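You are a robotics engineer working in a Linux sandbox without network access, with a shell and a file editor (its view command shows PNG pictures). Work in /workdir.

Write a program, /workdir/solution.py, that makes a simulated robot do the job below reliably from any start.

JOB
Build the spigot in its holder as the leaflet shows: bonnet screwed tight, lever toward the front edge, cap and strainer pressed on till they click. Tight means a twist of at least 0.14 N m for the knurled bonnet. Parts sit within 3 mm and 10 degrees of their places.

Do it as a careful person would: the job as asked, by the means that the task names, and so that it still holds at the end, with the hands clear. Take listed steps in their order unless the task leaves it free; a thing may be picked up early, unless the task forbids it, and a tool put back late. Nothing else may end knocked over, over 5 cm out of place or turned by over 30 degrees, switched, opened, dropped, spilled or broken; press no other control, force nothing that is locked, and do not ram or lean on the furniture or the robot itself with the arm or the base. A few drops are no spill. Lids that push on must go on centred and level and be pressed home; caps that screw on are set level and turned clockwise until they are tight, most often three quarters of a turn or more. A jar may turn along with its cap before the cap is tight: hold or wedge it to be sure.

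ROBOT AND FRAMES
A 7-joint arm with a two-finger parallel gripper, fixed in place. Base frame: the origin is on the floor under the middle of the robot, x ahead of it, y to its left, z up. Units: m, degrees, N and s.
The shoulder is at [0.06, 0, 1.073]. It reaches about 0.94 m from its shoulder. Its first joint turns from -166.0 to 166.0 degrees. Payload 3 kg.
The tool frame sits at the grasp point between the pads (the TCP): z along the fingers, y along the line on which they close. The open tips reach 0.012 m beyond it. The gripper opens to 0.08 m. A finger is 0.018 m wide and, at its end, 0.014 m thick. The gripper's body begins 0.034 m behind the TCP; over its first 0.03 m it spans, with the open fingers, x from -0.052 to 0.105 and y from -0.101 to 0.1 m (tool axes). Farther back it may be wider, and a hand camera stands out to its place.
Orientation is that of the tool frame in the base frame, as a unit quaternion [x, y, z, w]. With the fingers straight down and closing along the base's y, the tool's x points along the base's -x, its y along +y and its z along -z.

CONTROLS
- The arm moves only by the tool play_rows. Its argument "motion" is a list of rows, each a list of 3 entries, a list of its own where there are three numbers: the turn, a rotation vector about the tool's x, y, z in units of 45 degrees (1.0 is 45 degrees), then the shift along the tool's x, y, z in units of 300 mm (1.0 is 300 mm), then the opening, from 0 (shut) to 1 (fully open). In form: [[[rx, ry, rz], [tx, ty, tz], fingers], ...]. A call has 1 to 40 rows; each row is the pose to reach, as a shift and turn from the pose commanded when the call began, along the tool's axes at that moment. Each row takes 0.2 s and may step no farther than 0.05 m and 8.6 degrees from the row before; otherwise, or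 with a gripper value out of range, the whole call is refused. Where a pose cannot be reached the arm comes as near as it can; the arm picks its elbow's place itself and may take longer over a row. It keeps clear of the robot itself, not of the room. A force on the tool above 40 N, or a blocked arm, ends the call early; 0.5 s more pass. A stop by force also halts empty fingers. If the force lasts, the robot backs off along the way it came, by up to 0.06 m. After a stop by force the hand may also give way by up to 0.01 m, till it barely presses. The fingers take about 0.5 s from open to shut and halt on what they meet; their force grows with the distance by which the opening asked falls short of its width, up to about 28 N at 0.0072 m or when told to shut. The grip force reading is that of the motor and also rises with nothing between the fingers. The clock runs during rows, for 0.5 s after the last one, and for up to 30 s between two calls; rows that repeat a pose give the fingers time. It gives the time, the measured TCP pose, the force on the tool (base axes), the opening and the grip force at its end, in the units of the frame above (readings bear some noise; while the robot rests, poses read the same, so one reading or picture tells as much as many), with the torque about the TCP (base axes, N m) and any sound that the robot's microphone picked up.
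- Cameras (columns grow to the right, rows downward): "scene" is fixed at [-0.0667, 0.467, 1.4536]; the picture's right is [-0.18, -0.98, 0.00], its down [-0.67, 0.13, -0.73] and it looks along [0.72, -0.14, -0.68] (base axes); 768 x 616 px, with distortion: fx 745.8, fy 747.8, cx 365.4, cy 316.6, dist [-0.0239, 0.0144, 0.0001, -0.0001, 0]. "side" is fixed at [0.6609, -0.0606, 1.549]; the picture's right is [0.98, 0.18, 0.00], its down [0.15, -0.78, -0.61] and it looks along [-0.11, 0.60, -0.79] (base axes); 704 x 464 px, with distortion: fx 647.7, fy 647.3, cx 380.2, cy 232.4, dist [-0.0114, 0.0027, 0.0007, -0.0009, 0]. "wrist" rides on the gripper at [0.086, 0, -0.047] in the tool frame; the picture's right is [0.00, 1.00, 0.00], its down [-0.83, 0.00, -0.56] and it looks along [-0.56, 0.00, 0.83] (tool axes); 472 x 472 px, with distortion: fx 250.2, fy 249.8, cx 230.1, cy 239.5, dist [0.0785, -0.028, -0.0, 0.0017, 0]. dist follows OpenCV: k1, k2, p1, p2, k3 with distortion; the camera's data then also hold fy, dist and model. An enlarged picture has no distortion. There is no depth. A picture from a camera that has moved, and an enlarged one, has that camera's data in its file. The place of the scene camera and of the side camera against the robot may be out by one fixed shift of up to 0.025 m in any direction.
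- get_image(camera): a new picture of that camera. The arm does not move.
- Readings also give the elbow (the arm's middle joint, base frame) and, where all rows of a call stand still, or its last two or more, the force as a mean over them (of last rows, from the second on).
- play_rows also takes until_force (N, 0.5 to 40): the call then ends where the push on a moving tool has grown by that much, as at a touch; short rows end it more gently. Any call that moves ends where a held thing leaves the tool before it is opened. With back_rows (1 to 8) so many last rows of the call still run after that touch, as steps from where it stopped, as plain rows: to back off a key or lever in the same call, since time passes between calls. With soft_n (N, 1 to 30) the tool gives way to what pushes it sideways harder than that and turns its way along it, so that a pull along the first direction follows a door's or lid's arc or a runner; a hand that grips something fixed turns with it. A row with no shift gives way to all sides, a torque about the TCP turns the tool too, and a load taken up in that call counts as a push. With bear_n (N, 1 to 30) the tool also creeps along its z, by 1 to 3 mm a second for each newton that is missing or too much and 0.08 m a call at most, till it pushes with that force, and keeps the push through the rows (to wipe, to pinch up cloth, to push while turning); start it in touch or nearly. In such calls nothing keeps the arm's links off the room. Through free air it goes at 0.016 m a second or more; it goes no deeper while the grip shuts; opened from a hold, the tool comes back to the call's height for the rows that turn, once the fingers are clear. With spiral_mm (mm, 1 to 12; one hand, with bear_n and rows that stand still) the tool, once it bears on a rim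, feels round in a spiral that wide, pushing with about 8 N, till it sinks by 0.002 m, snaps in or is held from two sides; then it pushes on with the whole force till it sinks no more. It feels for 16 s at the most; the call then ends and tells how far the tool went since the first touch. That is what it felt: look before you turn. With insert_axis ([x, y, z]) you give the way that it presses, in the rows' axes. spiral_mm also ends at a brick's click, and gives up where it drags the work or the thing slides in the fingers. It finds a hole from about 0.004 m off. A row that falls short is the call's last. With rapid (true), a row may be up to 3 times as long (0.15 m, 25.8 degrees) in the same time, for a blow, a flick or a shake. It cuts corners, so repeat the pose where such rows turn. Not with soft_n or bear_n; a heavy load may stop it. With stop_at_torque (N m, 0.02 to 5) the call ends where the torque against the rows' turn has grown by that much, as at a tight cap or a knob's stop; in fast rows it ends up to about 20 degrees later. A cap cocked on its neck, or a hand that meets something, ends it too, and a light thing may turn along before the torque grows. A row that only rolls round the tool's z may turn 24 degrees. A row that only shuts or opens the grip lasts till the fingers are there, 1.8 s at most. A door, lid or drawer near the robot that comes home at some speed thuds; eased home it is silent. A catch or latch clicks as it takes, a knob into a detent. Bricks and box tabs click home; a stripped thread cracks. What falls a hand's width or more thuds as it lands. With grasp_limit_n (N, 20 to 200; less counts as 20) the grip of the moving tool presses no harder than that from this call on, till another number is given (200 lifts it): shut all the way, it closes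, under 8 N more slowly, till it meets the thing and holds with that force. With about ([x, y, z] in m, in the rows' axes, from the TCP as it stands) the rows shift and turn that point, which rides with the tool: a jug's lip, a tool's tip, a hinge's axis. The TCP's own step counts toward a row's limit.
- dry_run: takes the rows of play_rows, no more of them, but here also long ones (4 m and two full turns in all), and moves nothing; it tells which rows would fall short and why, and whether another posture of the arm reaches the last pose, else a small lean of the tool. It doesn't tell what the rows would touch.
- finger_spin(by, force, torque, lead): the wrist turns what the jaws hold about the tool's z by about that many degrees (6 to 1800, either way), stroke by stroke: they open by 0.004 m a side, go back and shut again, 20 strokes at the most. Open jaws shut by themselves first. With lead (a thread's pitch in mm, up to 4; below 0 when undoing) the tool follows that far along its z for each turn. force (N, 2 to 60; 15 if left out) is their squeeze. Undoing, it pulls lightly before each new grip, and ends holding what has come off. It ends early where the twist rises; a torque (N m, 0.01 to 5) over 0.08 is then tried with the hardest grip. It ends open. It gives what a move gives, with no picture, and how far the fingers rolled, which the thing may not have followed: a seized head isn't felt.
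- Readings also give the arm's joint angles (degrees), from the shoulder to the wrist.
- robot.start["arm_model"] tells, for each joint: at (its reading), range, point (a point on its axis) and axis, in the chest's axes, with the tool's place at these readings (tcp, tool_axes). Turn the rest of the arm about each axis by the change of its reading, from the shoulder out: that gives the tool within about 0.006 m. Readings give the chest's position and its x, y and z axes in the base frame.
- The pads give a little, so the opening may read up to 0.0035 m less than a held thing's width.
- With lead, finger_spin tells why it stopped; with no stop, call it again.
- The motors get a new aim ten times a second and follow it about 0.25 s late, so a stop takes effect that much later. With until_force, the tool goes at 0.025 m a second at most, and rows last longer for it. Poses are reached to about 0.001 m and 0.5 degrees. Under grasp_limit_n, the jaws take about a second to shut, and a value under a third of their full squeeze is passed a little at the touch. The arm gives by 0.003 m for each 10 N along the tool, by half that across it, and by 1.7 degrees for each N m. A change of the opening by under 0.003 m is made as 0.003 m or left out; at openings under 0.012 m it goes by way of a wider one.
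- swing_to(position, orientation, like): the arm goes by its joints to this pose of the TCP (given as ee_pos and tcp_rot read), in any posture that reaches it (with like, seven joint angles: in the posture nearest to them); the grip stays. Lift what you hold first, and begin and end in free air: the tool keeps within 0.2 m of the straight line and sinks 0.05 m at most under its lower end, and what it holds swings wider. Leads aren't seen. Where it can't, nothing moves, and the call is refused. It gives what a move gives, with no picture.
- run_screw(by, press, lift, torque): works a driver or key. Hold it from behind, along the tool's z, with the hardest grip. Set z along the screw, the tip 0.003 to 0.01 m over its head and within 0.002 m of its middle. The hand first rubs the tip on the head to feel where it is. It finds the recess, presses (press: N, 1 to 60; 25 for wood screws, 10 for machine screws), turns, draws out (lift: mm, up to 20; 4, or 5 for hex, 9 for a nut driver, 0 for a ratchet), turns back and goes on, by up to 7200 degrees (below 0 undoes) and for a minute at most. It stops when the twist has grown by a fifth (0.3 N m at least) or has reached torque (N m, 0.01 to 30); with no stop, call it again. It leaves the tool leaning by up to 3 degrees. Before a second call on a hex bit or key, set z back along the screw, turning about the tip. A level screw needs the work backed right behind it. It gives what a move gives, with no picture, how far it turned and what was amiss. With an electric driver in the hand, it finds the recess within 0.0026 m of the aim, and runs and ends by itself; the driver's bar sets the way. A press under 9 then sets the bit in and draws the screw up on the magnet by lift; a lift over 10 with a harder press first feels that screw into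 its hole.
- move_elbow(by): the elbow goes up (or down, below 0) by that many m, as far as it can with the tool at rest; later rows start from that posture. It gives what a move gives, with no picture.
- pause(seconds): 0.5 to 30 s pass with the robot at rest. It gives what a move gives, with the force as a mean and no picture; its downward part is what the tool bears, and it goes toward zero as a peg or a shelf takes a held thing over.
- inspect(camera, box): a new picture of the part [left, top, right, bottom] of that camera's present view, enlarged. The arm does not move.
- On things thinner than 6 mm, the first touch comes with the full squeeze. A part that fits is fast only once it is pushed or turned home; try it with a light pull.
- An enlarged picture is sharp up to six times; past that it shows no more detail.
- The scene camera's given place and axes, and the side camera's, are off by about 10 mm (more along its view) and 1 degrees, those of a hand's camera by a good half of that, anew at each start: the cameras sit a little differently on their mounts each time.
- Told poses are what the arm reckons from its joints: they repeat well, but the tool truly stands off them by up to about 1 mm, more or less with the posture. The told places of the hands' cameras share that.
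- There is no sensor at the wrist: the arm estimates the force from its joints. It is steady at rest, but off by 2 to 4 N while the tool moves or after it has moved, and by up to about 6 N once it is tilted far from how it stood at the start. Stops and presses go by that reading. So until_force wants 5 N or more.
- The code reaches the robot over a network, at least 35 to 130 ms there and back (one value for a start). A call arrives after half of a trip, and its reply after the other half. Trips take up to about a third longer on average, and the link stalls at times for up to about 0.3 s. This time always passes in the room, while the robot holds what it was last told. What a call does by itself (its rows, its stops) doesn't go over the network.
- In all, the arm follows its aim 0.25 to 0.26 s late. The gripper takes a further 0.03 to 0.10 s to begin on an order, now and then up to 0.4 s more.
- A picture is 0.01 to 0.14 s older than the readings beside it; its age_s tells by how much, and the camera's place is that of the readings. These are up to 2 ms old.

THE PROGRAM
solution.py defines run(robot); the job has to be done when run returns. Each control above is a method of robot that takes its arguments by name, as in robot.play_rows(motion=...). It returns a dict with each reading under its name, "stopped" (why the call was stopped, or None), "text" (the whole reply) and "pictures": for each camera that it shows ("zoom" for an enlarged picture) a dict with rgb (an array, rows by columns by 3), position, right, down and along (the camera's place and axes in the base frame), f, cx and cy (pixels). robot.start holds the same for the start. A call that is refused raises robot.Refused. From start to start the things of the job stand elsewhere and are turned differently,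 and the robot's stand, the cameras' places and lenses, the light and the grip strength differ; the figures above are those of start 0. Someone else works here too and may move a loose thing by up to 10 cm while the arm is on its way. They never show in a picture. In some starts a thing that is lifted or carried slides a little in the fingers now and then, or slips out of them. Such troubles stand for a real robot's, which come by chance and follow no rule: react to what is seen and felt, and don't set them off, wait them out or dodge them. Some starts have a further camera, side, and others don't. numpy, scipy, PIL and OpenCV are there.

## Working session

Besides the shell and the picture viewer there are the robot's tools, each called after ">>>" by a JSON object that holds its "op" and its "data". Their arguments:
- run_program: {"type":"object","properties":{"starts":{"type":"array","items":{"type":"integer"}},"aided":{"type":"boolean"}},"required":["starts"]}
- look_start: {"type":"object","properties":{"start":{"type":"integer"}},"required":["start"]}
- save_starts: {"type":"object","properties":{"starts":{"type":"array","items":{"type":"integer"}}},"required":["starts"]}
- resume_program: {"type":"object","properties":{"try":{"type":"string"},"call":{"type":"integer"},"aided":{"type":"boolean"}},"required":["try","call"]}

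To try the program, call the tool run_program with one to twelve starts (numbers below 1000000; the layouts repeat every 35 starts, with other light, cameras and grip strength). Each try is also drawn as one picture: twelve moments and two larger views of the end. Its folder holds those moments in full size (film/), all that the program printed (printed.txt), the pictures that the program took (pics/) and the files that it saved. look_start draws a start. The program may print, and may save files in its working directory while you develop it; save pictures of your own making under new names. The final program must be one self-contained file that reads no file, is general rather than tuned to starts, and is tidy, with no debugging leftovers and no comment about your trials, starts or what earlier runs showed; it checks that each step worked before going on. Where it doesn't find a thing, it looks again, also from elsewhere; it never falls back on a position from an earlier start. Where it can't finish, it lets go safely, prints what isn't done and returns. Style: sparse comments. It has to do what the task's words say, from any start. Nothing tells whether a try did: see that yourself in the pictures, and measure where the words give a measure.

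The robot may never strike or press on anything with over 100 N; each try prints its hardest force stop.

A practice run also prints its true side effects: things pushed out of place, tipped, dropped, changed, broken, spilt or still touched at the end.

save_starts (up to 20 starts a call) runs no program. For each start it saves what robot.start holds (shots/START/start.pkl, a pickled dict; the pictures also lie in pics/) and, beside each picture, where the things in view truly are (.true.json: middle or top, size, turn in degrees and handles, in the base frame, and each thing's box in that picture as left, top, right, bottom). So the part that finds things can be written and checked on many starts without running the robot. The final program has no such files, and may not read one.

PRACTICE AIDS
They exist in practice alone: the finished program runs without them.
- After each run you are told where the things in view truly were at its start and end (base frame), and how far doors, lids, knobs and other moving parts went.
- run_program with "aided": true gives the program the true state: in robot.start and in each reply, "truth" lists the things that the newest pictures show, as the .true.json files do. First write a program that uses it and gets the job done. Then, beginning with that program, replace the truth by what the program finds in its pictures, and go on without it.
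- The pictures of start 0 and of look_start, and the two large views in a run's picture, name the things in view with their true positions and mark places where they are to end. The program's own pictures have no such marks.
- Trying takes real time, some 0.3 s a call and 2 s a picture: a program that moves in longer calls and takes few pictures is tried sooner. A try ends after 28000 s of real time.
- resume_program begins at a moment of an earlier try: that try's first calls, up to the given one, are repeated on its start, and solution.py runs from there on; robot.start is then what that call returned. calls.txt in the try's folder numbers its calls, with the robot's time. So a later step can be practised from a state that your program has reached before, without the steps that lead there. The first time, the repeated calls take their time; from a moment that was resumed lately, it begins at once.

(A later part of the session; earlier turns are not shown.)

View /workdir/v/m1.png

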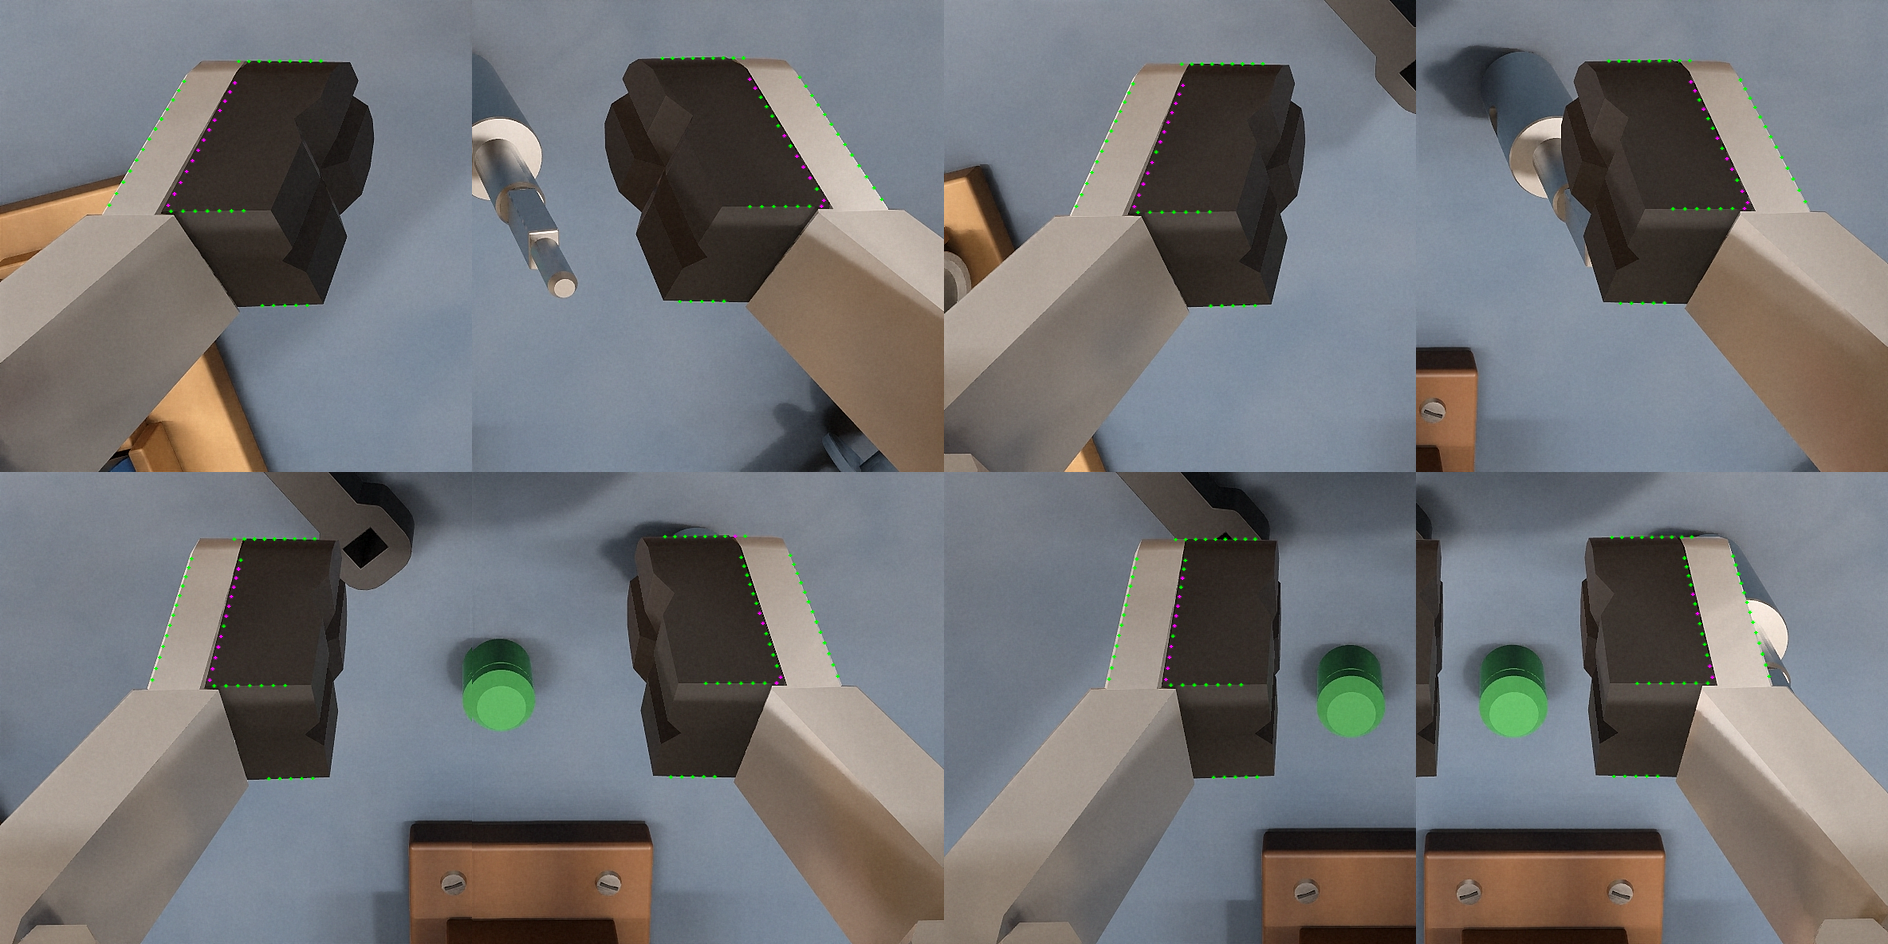

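```bash
cd /workdir; ls; ls src dev runs; wc -l src/*.py dev/*.py; cat src/a_geom.py src/b_shape.py
```

```text
dev
pics
runs
shots
solution.py
src
start0
v
dev:
ba0.py
devlib.py
dims.py
fit0.py
fit1.py
fitdims.py
lib.py
mont.py
show.py
t1.py
t2.py
t3.py
t4.py
tab.py

runs:
003_start0
004_start0
005_start0
006_start0
007_start0
008_start0

src:
a_geom.py
b_shape.py
c_parts.py
d_vision.py
   65 src/a_geom.py
   97 src/b_shape.py
  164 src/c_parts.py
  184 src/d_vision.py
   30 dev/ba0.py
   38 dev/devlib.py
   69 dev/dims.py
   13 dev/fit0.py
   18 dev/fit1.py
   46 dev/fitdims.py
   14 dev/lib.py
   17 dev/mont.py
    7 dev/show.py
   21 dev/t1.py
   47 dev/t2.py
   18 dev/t3.py
   24 dev/t4.py
    8 dev/tab.py
  880 total
"""Builds the crock spigot in its holder. Lengths are in mm and angles in degrees; poses are 4x4 matrices."""
import itertools

import cv2
import numpy as np
from scipy.optimize import least_squares
from scipy.spatial import cKDTree
from scipy.spatial.transform import Rotation

TABLE = 740.0
X, Y, Z = np.eye(3)


# ---------------------------------------------------------------- poses

def shift(x=0.0, y=0.0, z=0.0):
    T = np.eye(4)
    T[:3, 3] = x, y, z
    return T


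def turn(axis, angle=1.0):
    T = np.eye(4)
    T[:3, :3] = cv2.Rodrigues(np.radians(np.asarray(axis, float) * angle))[0]
    return T


def frame(axes, origin):
    T = shift(*origin)
    T[:3, :3] = axes
    return T


def inv(T):
    return frame(T[:3, :3].T, -T[:3, :3].T @ T[:3, 3])


def apply(T, points):
    return np.asarray(points, float) @ T[:3, :3].T + T[:3, 3]


def unit(v):
    return v / np.maximum(np.linalg.norm(v, axis=-1, keepdims=True), 1e-9)


def rotvec(T):
    return Rotation.from_matrix(T[:3, :3]).as_rotvec(degrees=True)


def heading(v):
    return np.degrees(np.arctan2(v[1], v[0]))


def wrap(angle, period=360.0):
    return (angle + period / 2) % period - period / 2


def between(a, b):
    return np.degrees(np.arccos(np.clip(unit(a) @ unit(b), -1, 1)))


def nudge(T, step, about):
    """T shifted by step[:3] and turned by step[3:] about a point, in the outer frame."""
    return shift(*(about + step[:3])) @ turn(step[3:]) @ shift(*-about) @ T


# ---------------------------------------------------------------- shapes

class Shape:
    """Convex solids, for hiding and clearance, and the edges that show in a picture."""

    def __init__(self, spacing=1.5):
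        self.spacing = spacing
        self.solids, self.barrels = [], []
        self.points, self.tangents = np.zeros((0, 3)), np.zeros((0, 3))

    def _solid(self, outline, span, T):
        a = np.array(outline, float)
        d = np.roll(a, -1, 0) - a
        n = unit(np.c_[d[:, 1], -d[:, 0]])
        n *= np.sign(np.sum(n * (a - a.mean(0))))
        keep = np.ones(len(a), bool) if span else (a[:, 0] > 0) | (d[:, 0] != 0)
        self.solids.append((inv(T), n[keep], np.sum(n * a, 1)[keep], span))

    def lathe(self, outline, T=np.eye(4)):
        self._solid(outline, None, T)

    def tube(self, inner, outer, z0, z1, T=np.eye(4), outlined=True):
        self.lathe([(inner, z0), (outer, z0), (outer, z1), (inner, z1)], T)
        if outlined:
            self.barrels.append((T, outer, z0, z1))

    def prism(self, outline, z0, z1, T=np.eye(4)):
        self._solid(outline, (z0, z1), T)

    def box(self, x, y, z, T=np.eye(4)):
        self.prism([(x[0], y[0]), (x[1], y[0]), (x[1], y[1]), (x[0], y[1])], *sorted(z), T)

    def _edge(self, points, tangents, T):
        self.points = np.vstack([self.points, apply(T, points)])
        self.tangents = np.vstack([self.tangents, unit(tangents) @ T[:3, :3].T])

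    def circle(self, r, z, T=np.eye(4), arc=(0, 360)):
        n = max(4, int(np.radians(arc[1] - arc[0]) * max(round(r), 4) / self.spacing))
        a = np.radians(arc[0] + (arc[1] - arc[0]) * (np.arange(n) + 0.5) / n)
        self._edge(np.c_[r * np.cos(a), r * np.sin(a), np.full(n, z)], np.c_[-np.sin(a), np.cos(a), 0 * a], T)

    def line(self, *corners, T=np.eye(4)):
        for a, b in zip(np.array(corners[:-1], float), np.array(corners[1:], float)):
            n = max(3, int(np.linalg.norm(b - a) / self.spacing))
            self._edge(a + np.outer((np.arange(n) + 0.5) / n, b - a), np.tile(b - a, (n, 1)), T)

    def port(self, wall, r, z, angle):
        """The edge of a cross hole of radius r in a round wall."""
        a = (np.arange(14) + 0.5) * 2 * np.pi / 14
        y, x = r * np.cos(a), np.sqrt(wall ** 2 - (r * np.cos(a)) ** 2)
        self._edge(np.c_[x, y, z + r * np.sin(a)], np.c_[y * np.sin(a) / x, -np.sin(a), np.cos(a)], turn(Z, angle))

    def finished(self, middle):
        self.middle = np.array(middle, float)
        return self

    def distance(self, points):
        """Distance from the solids, negative inside; near corners it is a little short."""
        best = np.full(len(points), np.inf)
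        for T, n, c, span in self.solids:
            p = apply(T, points)
            if span:
                d = np.maximum((n @ p[:, :2].T - c[:, None]).max(0), np.maximum(span[0] - p[:, 2], p[:, 2] - span[1]))
            else:
                d = (n @ np.array([np.hypot(p[:, 0], p[:, 1]), p[:, 2]]) - c[:, None]).max(0)
            best = np.minimum(best, d)
        return best

    def edges(self, eye):
        """Edge points and tangents, with the outlines of round walls as seen from eye."""
        points, tangents = [self.points], [self.tangents]
        for T, r, z0, z1 in self.barrels:
            e = apply(inv(T), eye)
            if np.hypot(e[0], e[1]) > 1.5 * r:
                n = max(3, int((z1 - z0) / self.spacing))
                z = z0 + (z1 - z0) * (np.arange(n) + 0.5) / n
                for side in (-1, 1):
                    a = np.arctan2(e[1], e[0]) + side * np.arccos(r / np.hypot(e[0], e[1]))
                    points.append(apply(T, np.c_[np.full(n, r * np.cos(a)), np.full(n, r * np.sin(a)), z]))
                    tangents.append(np.tile(T[:3, 2], (n, 1)))
        return np.vstack(points), np.vstack(tangents)


RAY = np.r_[0.5, 1, 1.6, np.arange(2.5, 30, 1.5), np.arange(30, 80, 3)]


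def hidden(points, eye, things):
    """Which points lie behind one of things, a list of (shape, pose, margin)."""
    rays = points[:, None] + unit(eye - points)[:, None] * RAY[:, None]
    out = np.zeros(len(points), bool)
    for shape, T, margin in things:
        left = np.flatnonzero(~out)
        d = shape.distance(apply(inv(T), rays[left].reshape(-1, 3))).reshape(len(left), len(RAY))
        out[left] = (d < margin).any(1)
    return out
```

```bash
cd /workdir; cat src/c_parts.py src/d_vision.py
```

```text
# ---------------------------------------------------------------- the things of the job
# The holder's x runs from spout to shank and its y away from the front edge. Round parts lie along their z.

ALONG_X = turn(Y, 90)
FLOOR = 34.1
SHANK = shift(z=17.55) @ ALONG_X
ARROW = [(-19.2, -27, 56.3), (-6.05, -32.1, 56.3), (-6.05, -21.9, 56.3)]


def holder_shape():
    s = Shape(3.0)
    w, l, top = 21.8, 33.83, 55.85
    s.box((-32, 32), (-56, 56), (0, 8))
    s.box((-w, w), (-l, l), (8, FLOOR))
    for j in (-1, 1):
        s.prism([(-FLOOR, j * l), (-top, j * l), (-top, j * 19.6), (2 - top, j * 17.6), (-FLOOR, j * 17.6)], -w, w, ALONG_X)
        s.line((-w, j * 19.6, top), (-w, j * l, top), (w, j * l, top), (w, j * 19.6, top), (-w, j * 19.6, top))
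        s.line((-17.8, j * 17.6, top - 2), (17.8, j * 17.6, top - 2))
        s.line((-17.8, j * 17.6, FLOOR), (17.8, j * 17.6, FLOOR))
        s.line((-w, j * l, 8), (w, j * l, 8))
        s.line((j * w, -l, 8), (j * w, l, 8))
        s.line((j * w, -8.75, FLOOR), (j * w, 8.75, FLOOR))
        for i in (-1, 1):
            s.box((i * 17.8, i * w), (j * 8.75, j * 17.6), (FLOOR, top - 0.5))
            s.line((i * w, j * l, 8), (i * w, j * l, top))
            for x in (17.8, w):
                s.line((i * x, j * 8.75, FLOOR), (i * x, j * 8.75, top - 3))
            s.circle(3.16, 8.75, shift(i * 20.05, j * 45.05))
    s.line(*ARROW, ARROW[0])
    return s.finished((0, 0, 36))


def body_shape():
    s = Shape()
    s.tube(13.4, 17.05, 0.7, 35)
    s.tube(0, 16, 0, 2.5, outlined=False)
    s.tube(14.7, 16.7, 30, 35.55, outlined=False)
    s.tube(0, 8, 15, 24, SHANK, outlined=False)
    s.tube(0, 15.8, 24.1, 27.05, SHANK)
    s.tube(0, 8.02, 27.05, 60.6, SHANK)
    s.tube(0, 6.5, 60, 62.1, SHANK, outlined=False)
    s.tube(0, 7.5, -40, -16, SHANK)
    s.tube(0, 7.5, 3, 22, shift(x=-43), outlined=False)
    for r, z in (16.75, 35.55), (14.67, 35.55), (13.4, 34.2), (17.05, 0.7):
        s.circle(r, z)
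    for r, x in (15.8, 24.1), (15.8, 27.05), (8.02, 60.65), (6.53, 62.1):
        s.circle(r, x, SHANK)
    return s.finished((0, 0, 25))


def liner_shape():
    s = Shape()
    s.tube(10.35, 13.02, 0.8, 29.5)
    for r, z in (13.02, 29.9), (11.2, 29.95), (10.35, 29.2), (13.02, 0.8):
        s.circle(r, z)
    for angle in (0, 90, 180, 270):
        s.port(13.02, 3.42, 15, angle)
    return s.finished((0, 0, 18))


def core_shape():
    s = Shape(1.0)
    s.tube(0, 10.02, 1, 29.9)
    s.tube(0, 5, 29.9, 44.35)
    s.box((-3.9, 3.9), (-2.8, 2.8), (44, 56.9))
    s.tube(0, 2.62, 56.9, 65.25)
    s.tube(0, 1.8, 65, 66.05, outlined=False)
    for r, z in (10.02, 1), (9.7, 29.9), (5, 29.9), (5, 44.35), (2.62, 65.25), (1.8, 66.05):
        s.circle(r, z)
    for k in (-1, 1):
        a, b = 3.9 * k, 2.8 * k
        s.line((a, -b, 46), (a, -b, 56.9), (a, b, 56.9))
        s.line((a, b, 46), (a, b, 56.9), (-a, b, 56.9))
        s.port(10.02, 3.9, 14.9, 90 * k)
    return s.finished((0, 0, 35))


def ring_shape(inner, outer, half, lead):
    s = Shape()
    s.lathe([(inner, lead - half), (inner + lead, -half), (outer, -half), (outer, half), (inner + lead, half), (inner, half - lead)])
    s.barrels.append((np.eye(4), outer, -half, half))
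    for k in (-1, 1):
        for r, z in (outer, half), (inner + lead, half), (inner, half - lead):
            s.circle(r, k * z)
    return s.finished((0, 0, 0))


def bonnet_shape():
    s = Shape()
    s.tube(5.53, 20.75, 12, 20.05)
    s.tube(17.5, 21, 0.2, 12)
    for r, z in (20.72, 20.05), (5.53, 20.05), (21, 0.3):
        s.circle(r, z)
    return s.finished((0, 0, 15))


def lever_shape():
    s = Shape()
    s.box((-6, 6), (-51, -4), (0, 12))
    for k in (-1, 1):
        s.box((k * 4.5, k * 9.9), (-5, 5), (0, 12))
        s.prism([(-9.9, k * 3.4), (9.9, k * 3.4), (9.3, k * 6), (5.5, k * 9.8), (-5.5, k * 9.8), (-9.3, k * 6)], 0, 12)
    for z in (0.1, 12):
        for k in (-1, 1):
            s.line((k * 5.98, -48, z), (k * 5.98, -9.93, z), (k * 9.32, -6.6, z))
            s.line((k * 9.94, -4, z), (k * 9.94, 3, z))
            s.line((k * 3.4, -51.7, z), (k * 5.6, -49.6, z))
            s.line((k * 6, 8.9, z), (k * 9, 5.9, z))
        s.line((-2.5, -52.05, z), (2.5, -52.05, z))
        s.line((-3, 9.85, z), (3, 9.85, z))
    s.line((-4.47, -3.38, 12), (4.47, -3.38, 12), (4.47, 3.38, 12), (-4.47, 3.38, 12), (-4.47, -3.38, 12))
    return s.finished((0, -12, 9))


def cap_shape():
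    s = Shape(1.0)
    s.tube(0, 8.52, 0.05, 12.4)
    s.lathe([(0, 12.4), (8.5, 12.4), (6, 14.9), (0, 14.9)])
    for r, z in (8.52, 0.05), (8.52, 12.4), (6, 14.9):
        s.circle(r, z)
    return s.finished((0, 0, 9))


def strainer_shape():
    s = Shape()
    s.tube(8.35, 11.48, 0.05, 16)
    s.tube(0, 10.52, 16, 37)
    s.lathe([(0, 37), (10.5, 37), (7.5, 40), (0, 40)])
    for r, z in (11.45, 0), (9.67, 0), (8.35, 1.3), (11.45, 16), (7.55, 40):
        s.circle(r, z)
    return s.finished((0, 0, 14))


def rest_shape():
    s = Shape(4.0)
    s.box((-24, 24), (-80, 80), (0, 5))
    s.line((-24, -80, 5), (24, -80, 5), (24, 80, 5), (-24, 80, 5), (-24, -80, 5))
    s.tube(0, 8, 5, 13, shift(y=56), outlined=False)
    s.box((-7, 7), (-16, 16), (5, 12))
    s.box((-13, 13), (-70, -44), (5, 9))
    return s.finished((0, 0, 5))


def finger_shape(opening):
    s = Shape()
    for k in (-1, 1):
        y = opening / 2
        s.box((-9, 9), (k * y, k * (y + 14)), (-6, 12))
        s.prism([(6, k * (y + 7)), (6, k * (y + 15)), (40, k * (y + 27)), (40, k * (y + 12))], -10.5, 10.5, ALONG_X)
    return s.finished((0, 0, 0))


def hand_shape():
    s = Shape()
    s.prism([(-20, -34), (20, -34), (32, -85), (32, -125), (-32, -125), (-32, -85)], -102, 102, turn(X, 90))
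    s.box((68, 110), (-24, 24), (-84, -34))
    s.box((25, 80), (-10, 10), (-100, -55))
    return s.finished((0, 0, -60))


SHAPES = dict(holder=holder_shape(), rest=rest_shape(), body=body_shape(), liner=liner_shape(), core=core_shape(),
              seal=ring_shape(5.46, 12.87, 2.35, 1.0), bonnet=bonnet_shape(), lever=lever_shape(), cap=cap_shape(),
              gasket=ring_shape(8.4, 15.88, 3.05, 1.22), strainer=strainer_shape())

# ---------------------------------------------------------------- pictures

class View:
    """An undistorted picture with its camera pose and its oriented edge points."""

    def __init__(self, picture, pose):
        self.rgb = np.ascontiguousarray(picture["rgb"])
        self.f, self.centre = picture["f"], np.array([picture["cx"], picture["cy"]])
        self.size = np.array(self.rgb.shape[1::-1])
        self.pose = pose
        self.screens = []
        self.maps = None
        self._find_edges()

    @property
    def eye(self):
        return self.pose[:3, 3]

    def _find_edges(self):
        image = cv2.GaussianBlur(np.sqrt(self.rgb.astype(np.float32) + 12), (0, 0), 1.1)
        gx, gy = (cv2.Scharr(image, -1, a, 1 - a) / 32 for a in (1, 0))
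        xx, yy, xy = (gx * gx).sum(2), (gy * gy).sum(2), (gx * gy).sum(2)
        strength = np.sqrt((xx + yy + np.hypot(xx - yy, 2 * xy)) / 2)
        v, u = np.nonzero(strength[3:-3, 3:-3] > max(0.11, 2.8 * np.median(strength)))
        u, v = u + 3, v + 3
        angle = np.arctan2(2 * xy[v, u], xx[v, u] - yy[v, u]) / 2
        at, normal = np.c_[u, v].astype(float), np.c_[np.cos(angle), np.sin(angle)]
        mid = strength[v, u]
        lo, hi, far_lo, far_hi = (sample(strength, at + k * normal) for k in (-1, 1, -3, 3))
        peak = (mid > lo) & (mid >= hi) & (np.minimum(far_lo, far_hi) < 0.6 * mid)
        offset = (lo - hi)[peak] / (2 * (lo + hi - 2 * mid)[peak])
        self.edge_normal = normal[peak]
        self.edge_at = at[peak] + offset[:, None] * self.edge_normal
        self.edge_strength = mid[peak]
        self.tree = cKDTree(self.edge_at)

    def project(self, points):
        p = (points - self.eye) @ self.pose[:3, :3]
        return self.centre + self.f * p[..., :2] / np.maximum(p[..., 2:], 1)

    def normals(self, points, tangents):
        """Picture places of edge points, and the edges' normals there."""
        at = self.project(points)
        d = unit(self.project(points + 0.1 * tangents) - at)
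        return at, np.stack([d[..., 1], -d[..., 0]], -1)

    def inside(self, at, border=4):
        return ((at > border) & (at < self.size - 1 - border)).all(-1)

    def scale(self, point):
        """Pixels to a millimetre at a point."""
        return self.f / max((point - self.eye) @ self.pose[:3, 2], 1)

    def on_level(self, at, z):
        ray = np.concatenate([(at - self.centre) / self.f, np.ones(at.shape[:-1] + (1,))], -1) @ self.pose[:3, :3].T
        return self.eye + ray * (z - self.eye[2]) / np.minimum(ray[..., 2:], -1e-3)

    def edge_distance(self, at, normal):
        """Pixels to the nearest edge of like direction, to the nearest pixel."""
        if self.maps is None:
            angle = np.degrees(np.arctan2(self.edge_normal[:, 1], self.edge_normal[:, 0]))
            u, v = np.rint(self.edge_at).astype(int).T
            self.maps = np.zeros((12, *self.rgb.shape[:2]), np.float32)
            for k in range(12):
                mask, like = np.ones(self.rgb.shape[:2], np.uint8), abs(wrap(angle - 15 * k, 180)) < 16
                mask[v[like], u[like]] = 0
                self.maps[k] = cv2.distanceTransform(mask, cv2.DIST_L2, 3)
        k = np.rint(np.degrees(np.arctan2(normal[..., 1], normal[..., 0])) / 15).astype(int) % 12
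        p = np.clip(np.rint(at).astype(int), 0, self.size - 1)
        return self.maps[k, p[..., 1], p[..., 0]]

    def nearest(self, at, normal, reach):
        """For each model point the signed pixel gap to the nearest like edge, nan where there is none."""
        gap = np.full(len(at), np.nan)
        if len(self.edge_at) and len(at):
            d, i = self.tree.query(at, k=int(np.clip(5 * reach, 8, 40)), distance_upper_bound=reach + 0.7)
            i = np.minimum(i, len(self.edge_at) - 1)
            n = self.edge_normal[i]
            like = np.einsum("ijk,ik->ij", n, normal)
            d = np.where(abs(like) > 0.94, d, np.inf)
            best, rows = d.argmin(1), np.arange(len(at))
            found = np.isfinite(d[rows, best])
            across = np.sum((self.edge_at[i[rows, best]] - at) * n[rows, best], 1)
            gap[found] = across[found] / like[rows, best][found]
        return gap


def sample(image, at):
    u, v = np.clip(at, 0, np.array(image.shape[1::-1]) - 1.001).T
    i, j = v.astype(int), u.astype(int)
    a, b = v - i, u - j
    return (image[i, j] * (1 - b) + image[i, j + 1] * b) * (1 - a) + (image[i + 1, j] * (1 - b) + image[i + 1, j + 1] * b) * a


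def visible(shape, T, view):
    """The edge points and tangents of a shape, in its own frame, that a view would show."""
    points, tangents = shape.edges(apply(inv(T), view.eye))
    placed = apply(T, points)
    keep = view.inside(view.project(placed))
    keep &= abs(np.sum(unit(placed - view.eye) * (tangents @ T[:3, :3].T), 1)) < 0.97
    keep[keep] = ~hidden(placed[keep], view.eye, [(shape, T, -0.08)] + view.screens)
    return points[keep], tangents[keep]


def gaps(view, T, points, tangents, reach):
    at, normal = view.normals(apply(T, points), tangents @ T[:3, :3].T)
    return normal, view.nearest(at, normal, reach)


def refine(shape, T, views, slack, reaches=(1.5, 0.8, 0.4, 0.25), prior=None):
    """Fits a pose to the edges. slack: how far it may be from prior in x, y, z (mm) and about them (degrees).

    Returns the pose and the share of its edges that the views show."""
    prior = T if prior is None else prior
    free = np.flatnonzero(slack)
    weight = 1 / np.array(slack, float)[free] ** 2
    for reach in reaches:
        seen = [(view, *visible(shape, T, view)) for view in views]
        for _ in range(3):
            about = apply(T, shape.middle)
            off = np.r_[about - apply(prior, shape.middle), rotvec(T @ inv(prior))][free]
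            A, b = np.diag(weight), -weight * off
            for view, points, tangents in seen:
                pixels = max(reach * view.scale(about), 1.2)
                normal, gap = gaps(view, T, points, tangents, pixels)
                ok = np.isfinite(gap)
                placed = apply(T, points[ok])
                p = (placed - view.eye) @ view.pose[:3, :3]
                n = normal[ok]
                g = np.c_[n, -np.sum(n * p[:, :2], 1) / p[:, 2]] * (view.f / p[:, 2:]) @ view.pose[:3, :3].T
                J = np.c_[g, np.radians(np.cross(placed - about, g))][:, free]
                w = 0.5 / (1 + (2.5 * gap[ok] / pixels) ** 2) ** 2 / max(1, pixels / 2) ** 2
                A, b = A + (J.T * w) @ J, b + (J.T * w) @ gap[ok]
            step = np.zeros(6)
            step[free] = np.linalg.solve(A, b)
            T = nudge(T, step, about)
    return T, support(shape, T, views, seen)


def support(shape, T, views, seen=None):
    hits, count = 0.0, 8
    for view, points, tangents in seen or [(view, *visible(shape, T, view)) for view in views]:
        pixels = max(0.2 * view.scale(apply(T, shape.middle)), 1.2)
        gap = gaps(view, T, points, tangents, pixels)[1]
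        hits += np.nansum(np.clip(1.3 - abs(gap) / pixels, 0, 1))
        count += len(points)
    return hits / count


def sweep(shape, T, views, offsets, blur):
    """Coarse scores of the pose T shifted by each of offsets; blur is the gap (mm) that still counts."""
    score, count = np.zeros(len(offsets)), np.full(len(offsets), 6.0)
    for view in views:
        points, tangents = visible(shape, T, view)
        stride = max(1, len(points) // 90)
        placed = apply(T, points[::stride])
        normal = view.normals(placed, tangents[::stride] @ T[:3, :3].T)[1]
        at = view.project(placed + offsets[:, None])
        inside = view.inside(at)
        pixels = max(blur * view.scale(apply(T, shape.middle)), 1.5)
        score += (np.clip(1 - view.edge_distance(at, normal) / pixels, 0, 1) * inside).sum(1)
        count += len(placed)
    return score / count


def grid(extent, step):
    axes = [np.arange(-int(e / step), int(e / step) + 1) * step for e in extent]
    return np.stack(np.meshgrid(*axes), -1).reshape(-1, 3).astype(float)


def search(shape, guesses, views, extent, step, slack, keep=4):
    """The best fit within extent (mm along x, y, z) of any of the guesses: (pose, support)."""
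    offsets, found = grid(extent, step), []
    for T in guesses:
        score = sweep(shape, T, views, offsets, 1.3 * step)
        for _ in range(2):
            k = score.argmax()
            found.append((score[k], shift(*offsets[k]) @ T))
            score[np.linalg.norm(offsets - offsets[k], axis=1) < 1.8 * step] = -1
    found.sort(key=lambda item: -item[0])
    reaches = [r for r in (3.2, 1.6, 0.8) if r < 1.7 * step] + [0.4, 0.25]
    return max((refine(shape, T, views, slack, reaches) for _, T in found[:keep]), key=lambda fit: fit[1])
```

```bash
cd /workdir; cat dev/lib.py dev/devlib.py dev/mont.py dev/show.py dev/tab.py; cat solution.py | tail -60
```

```text
import glob,os,pickle,sys,time
for _f in sorted(glob.glob('/workdir/src/*.py')): exec(compile(open(_f).read(),_f,'exec'))
from mont import mont
def told(c): return frame(np.array([c['right'],c['down'],c['along']]).T,np.array(c['position'])*1000)
def overlay(view,items,zoom=1):
    im=cv2.resize(view.rgb[:,:,::-1],None,fx=zoom,fy=zoom,interpolation=cv2.INTER_CUBIC).copy()
    for shape,T in items:
        p,t=visible(shape,T,view)
        if not len(p): continue
        px=max(0.2*view.scale(apply(T,shape.middle)),1.2)
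        g=gaps(view,T,p,t,px)[1]
        for a,gg in zip(view.project(apply(T,p)),g):
            cv2.circle(im,tuple(int(round(((x+.5)*zoom-.5)*8)) for x in a),9,(0,255,0) if np.isfinite(gg) else (255,0,255),-1,cv2.LINE_AA,3)
    return im
import numpy as np, time, pickle, os
from scipy.spatial.transform import Rotation as Rot
def pose(r): return np.array(r['ee_pos']), Rot.from_quat(r['tcp_rot']).as_matrix()
def down(yaw,tilt=0,roll=0):
    return (Rot.from_euler('z',yaw,degrees=True)*Rot.from_euler('x',roll,degrees=True)*Rot.from_euler('y',180+tilt,degrees=True)).as_matrix()
CAM=np.array([0.086,0,-0.047]); LOOK=np.array([-0.5627,0,0.8267])
class A:
    def __init__(s,robot):
        s.robot=robot; s.r=robot.start; s.g=1.0; s.log=[]
        s.c=robot.start['pictures']['wrist']
        p,R=pose(s.r); C=np.array([s.c['right'],s.c['down'],s.c['along']]).T
        s.cR=R.T@C; s.cp=R.T@(s.c['position']-p)
    def move(s,p,R,g=None,**kw):
        if g is not None: s.g=g
        p0,R0=pose(s.r)
        d=R0.T@(np.array(p)-p0); w=Rot.from_matrix(R0.T@R).as_rotvec(degrees=True)
        n=int(max(1,np.ceil(np.linalg.norm(d)/0.04),np.ceil(np.linalg.norm(w)/8)))
        rows=[[list(w*k/n/45),list(d*k/n/0.3),s.g] for k in range(1,n+1)]
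        rows+=rows[-1:]
        s.r=s.robot.play_rows(motion=rows,**kw)
        p1,R1=pose(s.r)
        if s.r['stopped'] or np.linalg.norm(p1-p)>0.003: print('move',p,'err mm',np.round((p1-p)*1000,2),s.r['stopped'])
        return s.r
    def shot(s,P,size,tag):
        p,R=pose(s.r); x=(R@s.cR).T@(np.array(P)-p-R@s.cp); c=s.c
        a,b=x[0]/x[2],x[1]/x[2]; r2=a*a+b*b; k=1+c['dist'][0]*r2+c['dist'][1]*r2*r2
        u,v=c['cx']+c['f']*a*k,c['cy']+c['fy']*b*k; h=max(39,c['f']*size/2/x[2]); h=min(h,235)
        u=np.clip(u,h,471-h); v=np.clip(v,h,471-h)
        z=s.robot.inspect(camera='wrist',box=[int(u-h),int(v-h),int(u-h)+int(2*h),int(v-h)+int(2*h)])['pictures']['zoom']
        s.log.append(dict(tag=tag,pic=z,r={k:v for k,v in s.r.items() if k!='pictures'}))
    def fixed(s,cam,P,size,tag):
        c=s.robot.start['pictures'][cam]; d=np.array(P)-c['position']
        zz=d@c['along']; u=c['cx']+c['f']*d@c['right']/zz; v=c['cy']+c['f']*d@c['down']/zz; h=c['f']*size/2/zz
        H,W=c['rgb'].shape[:2]; hv=h*H/W
        u=np.clip(u,h,W-1-h); v=np.clip(v,hv,H-1-hv)
        z=s.robot.inspect(camera=cam,box=[int(u-h),int(v-hv),int(u+h),int(v+hv)])['pictures']['zoom']
        s.log.append(dict(tag=tag,pic=z,r={k:v for k,v in s.r.items() if k!='pictures'}))
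    def save(s): pickle.dump(dict(log=s.log,start=s.robot.start),open('log.pkl','wb'))
import cv2,sys,numpy as np
def mont(ims,cols,size=None,labels=None):
    out=[]
    for i,im in enumerate(ims):
        if size: 
            s=min(size[0]/im.shape[1],size[1]/im.shape[0])
            r=cv2.resize(im,None,fx=s,fy=s,interpolation=cv2.INTER_AREA if s<1 else cv2.INTER_CUBIC)
            im=np.zeros((size[1],size[0],3),np.uint8); im[:r.shape[0],:r.shape[1]]=r[:size[1],:size[0]]
        im=im.copy()
        if labels: cv2.putText(im,str(labels[i]),(4,16),0,0.5,(0,255,255),1)
        out.append(im)
    while len(out)%cols: out.append(np.zeros_like(out[0]))
    return np.vstack([np.hstack(out[i:i+cols]) for i in range(0,len(out),cols)])
if __name__=='__main__':
    o,cols,w,h=sys.argv[1],int(sys.argv[2]),int(sys.argv[3]),int(sys.argv[4])
    fs=sys.argv[5:]
    cv2.imwrite(o,mont([cv2.imread(f) for f in fs],cols,(w,h),[f[-28:] for f in fs]))
import sys,pickle,cv2
sys.path.insert(0,'dev')
from mont import mont
L=pickle.load(open(sys.argv[1]+'/log.pkl','rb'))['log']
tags=sys.argv[2].split(','); cols=int(sys.argv[3]) if len(sys.argv)>3 else 4; sz=int(sys.argv[4]) if len(sys.argv)>4 else 472
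I=[(i,e) for t in tags for i,e in enumerate(L) if e['tag']==t or t==str(i) or t=='all']
cv2.imwrite('v/m1.png',mont([e['pic']['rgb'][:,:,::-1] for i,e in I],cols,(sz,sz),[f"{i} {e['tag']}" for i,e in I]))
import json,glob,pickle,numpy as np
for s in range(35):
    T={}
    for f in glob.glob(f'shots/{s}/pics/*.true.json'):
        for t in json.load(open(f))['things']: T[t['name']]=t
    d=pickle.load(open(f'shots/{s}/start.pkl','rb'))
    print(s,list(d['pictures']),d['ee_pos'],d['chest position'],d['pictures']['scene']['position'],d['pictures']['scene']['rgb'].shape,d['pictures']['wrist']['rgb'].shape,d['pictures']['wrist']['f'])
    print('   ',' | '.join(f"{n.split()[1]} {t['centre'][0]:.3f},{t['centre'][1]:.3f},{t['centre'][2]:.3f} {t['yaw']:.0f}/{t['tilt']}" for n,t in sorted(T.items())))
import numpy as np, time, pickle, os
from scipy.spatial.transform import Rotation as Rot
def pose(r): return np.array(r['ee_pos']), Rot.from_quat(r['tcp_rot']).as_matrix()
def down(yaw,tilt=0,roll=0):
    return (Rot.from_euler('z',yaw,degrees=True)*Rot.from_euler('x',roll,degrees=True)*Rot.from_euler('y',180+tilt,degrees=True)).as_matrix()
CAM=np.array([0.086,0,-0.047]); LOOK=np.array([-0.5627,0,0.8267])
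class A:
    def __init__(s,robot):
        s.robot=robot; s.r=robot.start; s.g=1.0; s.log=[]
        s.c=robot.start['pictures']['wrist']
        p,R=pose(s.r); C=np.array([s.c['right'],s.c['down'],s.c['along']]).T
        s.cR=R.T@C; s.cp=R.T@(s.c['position']-p)
    def move(s,p,R,g=None,**kw):
        if g is not None: s.g=g
        p0,R0=pose(s.r)
        d=R0.T@(np.array(p)-p0); w=Rot.from_matrix(R0.T@R).as_rotvec(degrees=True)
        n=int(max(1,np.ceil(np.linalg.norm(d)/0.04),np.ceil(np.linalg.norm(w)/8)))
        rows=[[list(w*k/n/45),list(d*k/n/0.3),s.g] for k in range(1,n+1)]
        rows+=rows[-1:]
        s.r=s.robot.play_rows(motion=rows,**kw)
        p1,R1=pose(s.r)
        if s.r['stopped'] or np.linalg.norm(p1-p)>0.003: print('move',p,'err mm',np.round((p1-p)*1000,2),s.r['stopped'])
        return s.r
    def shot(s,P,size,tag):
        p,R=pose(s.r); x=(R@s.cR).T@(np.array(P)-p-R@s.cp); c=s.c
        a,b=x[0]/x[2],x[1]/x[2]; r2=a*a+b*b; k=1+c['dist'][0]*r2+c['dist'][1]*r2*r2
        u,v=c['cx']+c['f']*a*k,c['cy']+c['fy']*b*k; h=max(39,c['f']*size/2/x[2]); h=min(h,235)
        u=np.clip(u,h,471-h); v=np.clip(v,h,471-h)
        z=s.robot.inspect(camera='wrist',box=[int(u-h),int(v-h),int(u-h)+int(2*h),int(v-h)+int(2*h)])['pictures']['zoom']
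        s.log.append(dict(tag=tag,pic=z,r={k:v for k,v in s.r.items() if k!='pictures'}))
    def fixed(s,cam,P,size,tag):
        c=s.robot.start['pictures'][cam]; d=np.array(P)-c['position']
        zz=d@c['along']; u=c['cx']+c['f']*d@c['right']/zz; v=c['cy']+c['f']*d@c['down']/zz; h=c['f']*size/2/zz
        H,W=c['rgb'].shape[:2]; hv=h*H/W
        u=np.clip(u,h,W-1-h); v=np.clip(v,hv,H-1-hv)
        z=s.robot.inspect(camera=cam,box=[int(u-h),int(v-hv),int(u+h),int(v+hv)])['pictures']['zoom']
        s.log.append(dict(tag=tag,pic=z,r={k:v for k,v in s.r.items() if k!='pictures'}))
    def save(s): pickle.dump(dict(log=s.log,start=s.robot.start),open('log.pkl','wb'))
def run(robot):
    a=A(robot)
    a.move([0.45,0.3,0.95],down(45))
    for cam in('side','scene'): a.fixed(cam,[0.594,0.473,0.77],0.2,'h'+cam)
    for p,yaw,tilt,roll in [([0.50,0.40,0.86],10,0,-45),([0.50,0.40,0.86],10,0,0),([0.52,0.40,0.88],90,10,-40),([0.52,0.45,0.88],80,0,-45),([0.55,0.40,0.90],0,-40,0)]:
        a.move(p,down(yaw,tilt,roll)); P,R=pose(a.r)
        a.shot(P+R@[0,0,-0.01],0.15,'fingers')
        for cam in('side','scene'): a.fixed(cam,P+R@[0.02,0,-0.06],0.36,cam)
    a.move([0.47,0.33,0.86],down(45,25))
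    for g in (1,0.7,0.4,0.2,0):
        a.move([0.47,0.33,0.86],down(45,25),g); robot.pause(seconds=1)
        p,R=pose(a.r); w=a.r['opening']/2
        for y in (-1,1):
            if g or y>0: a.shot(p+R@[0,y*(w+0.008*(g>0)),-0.004],0.05,'finger')
    a.save()
```

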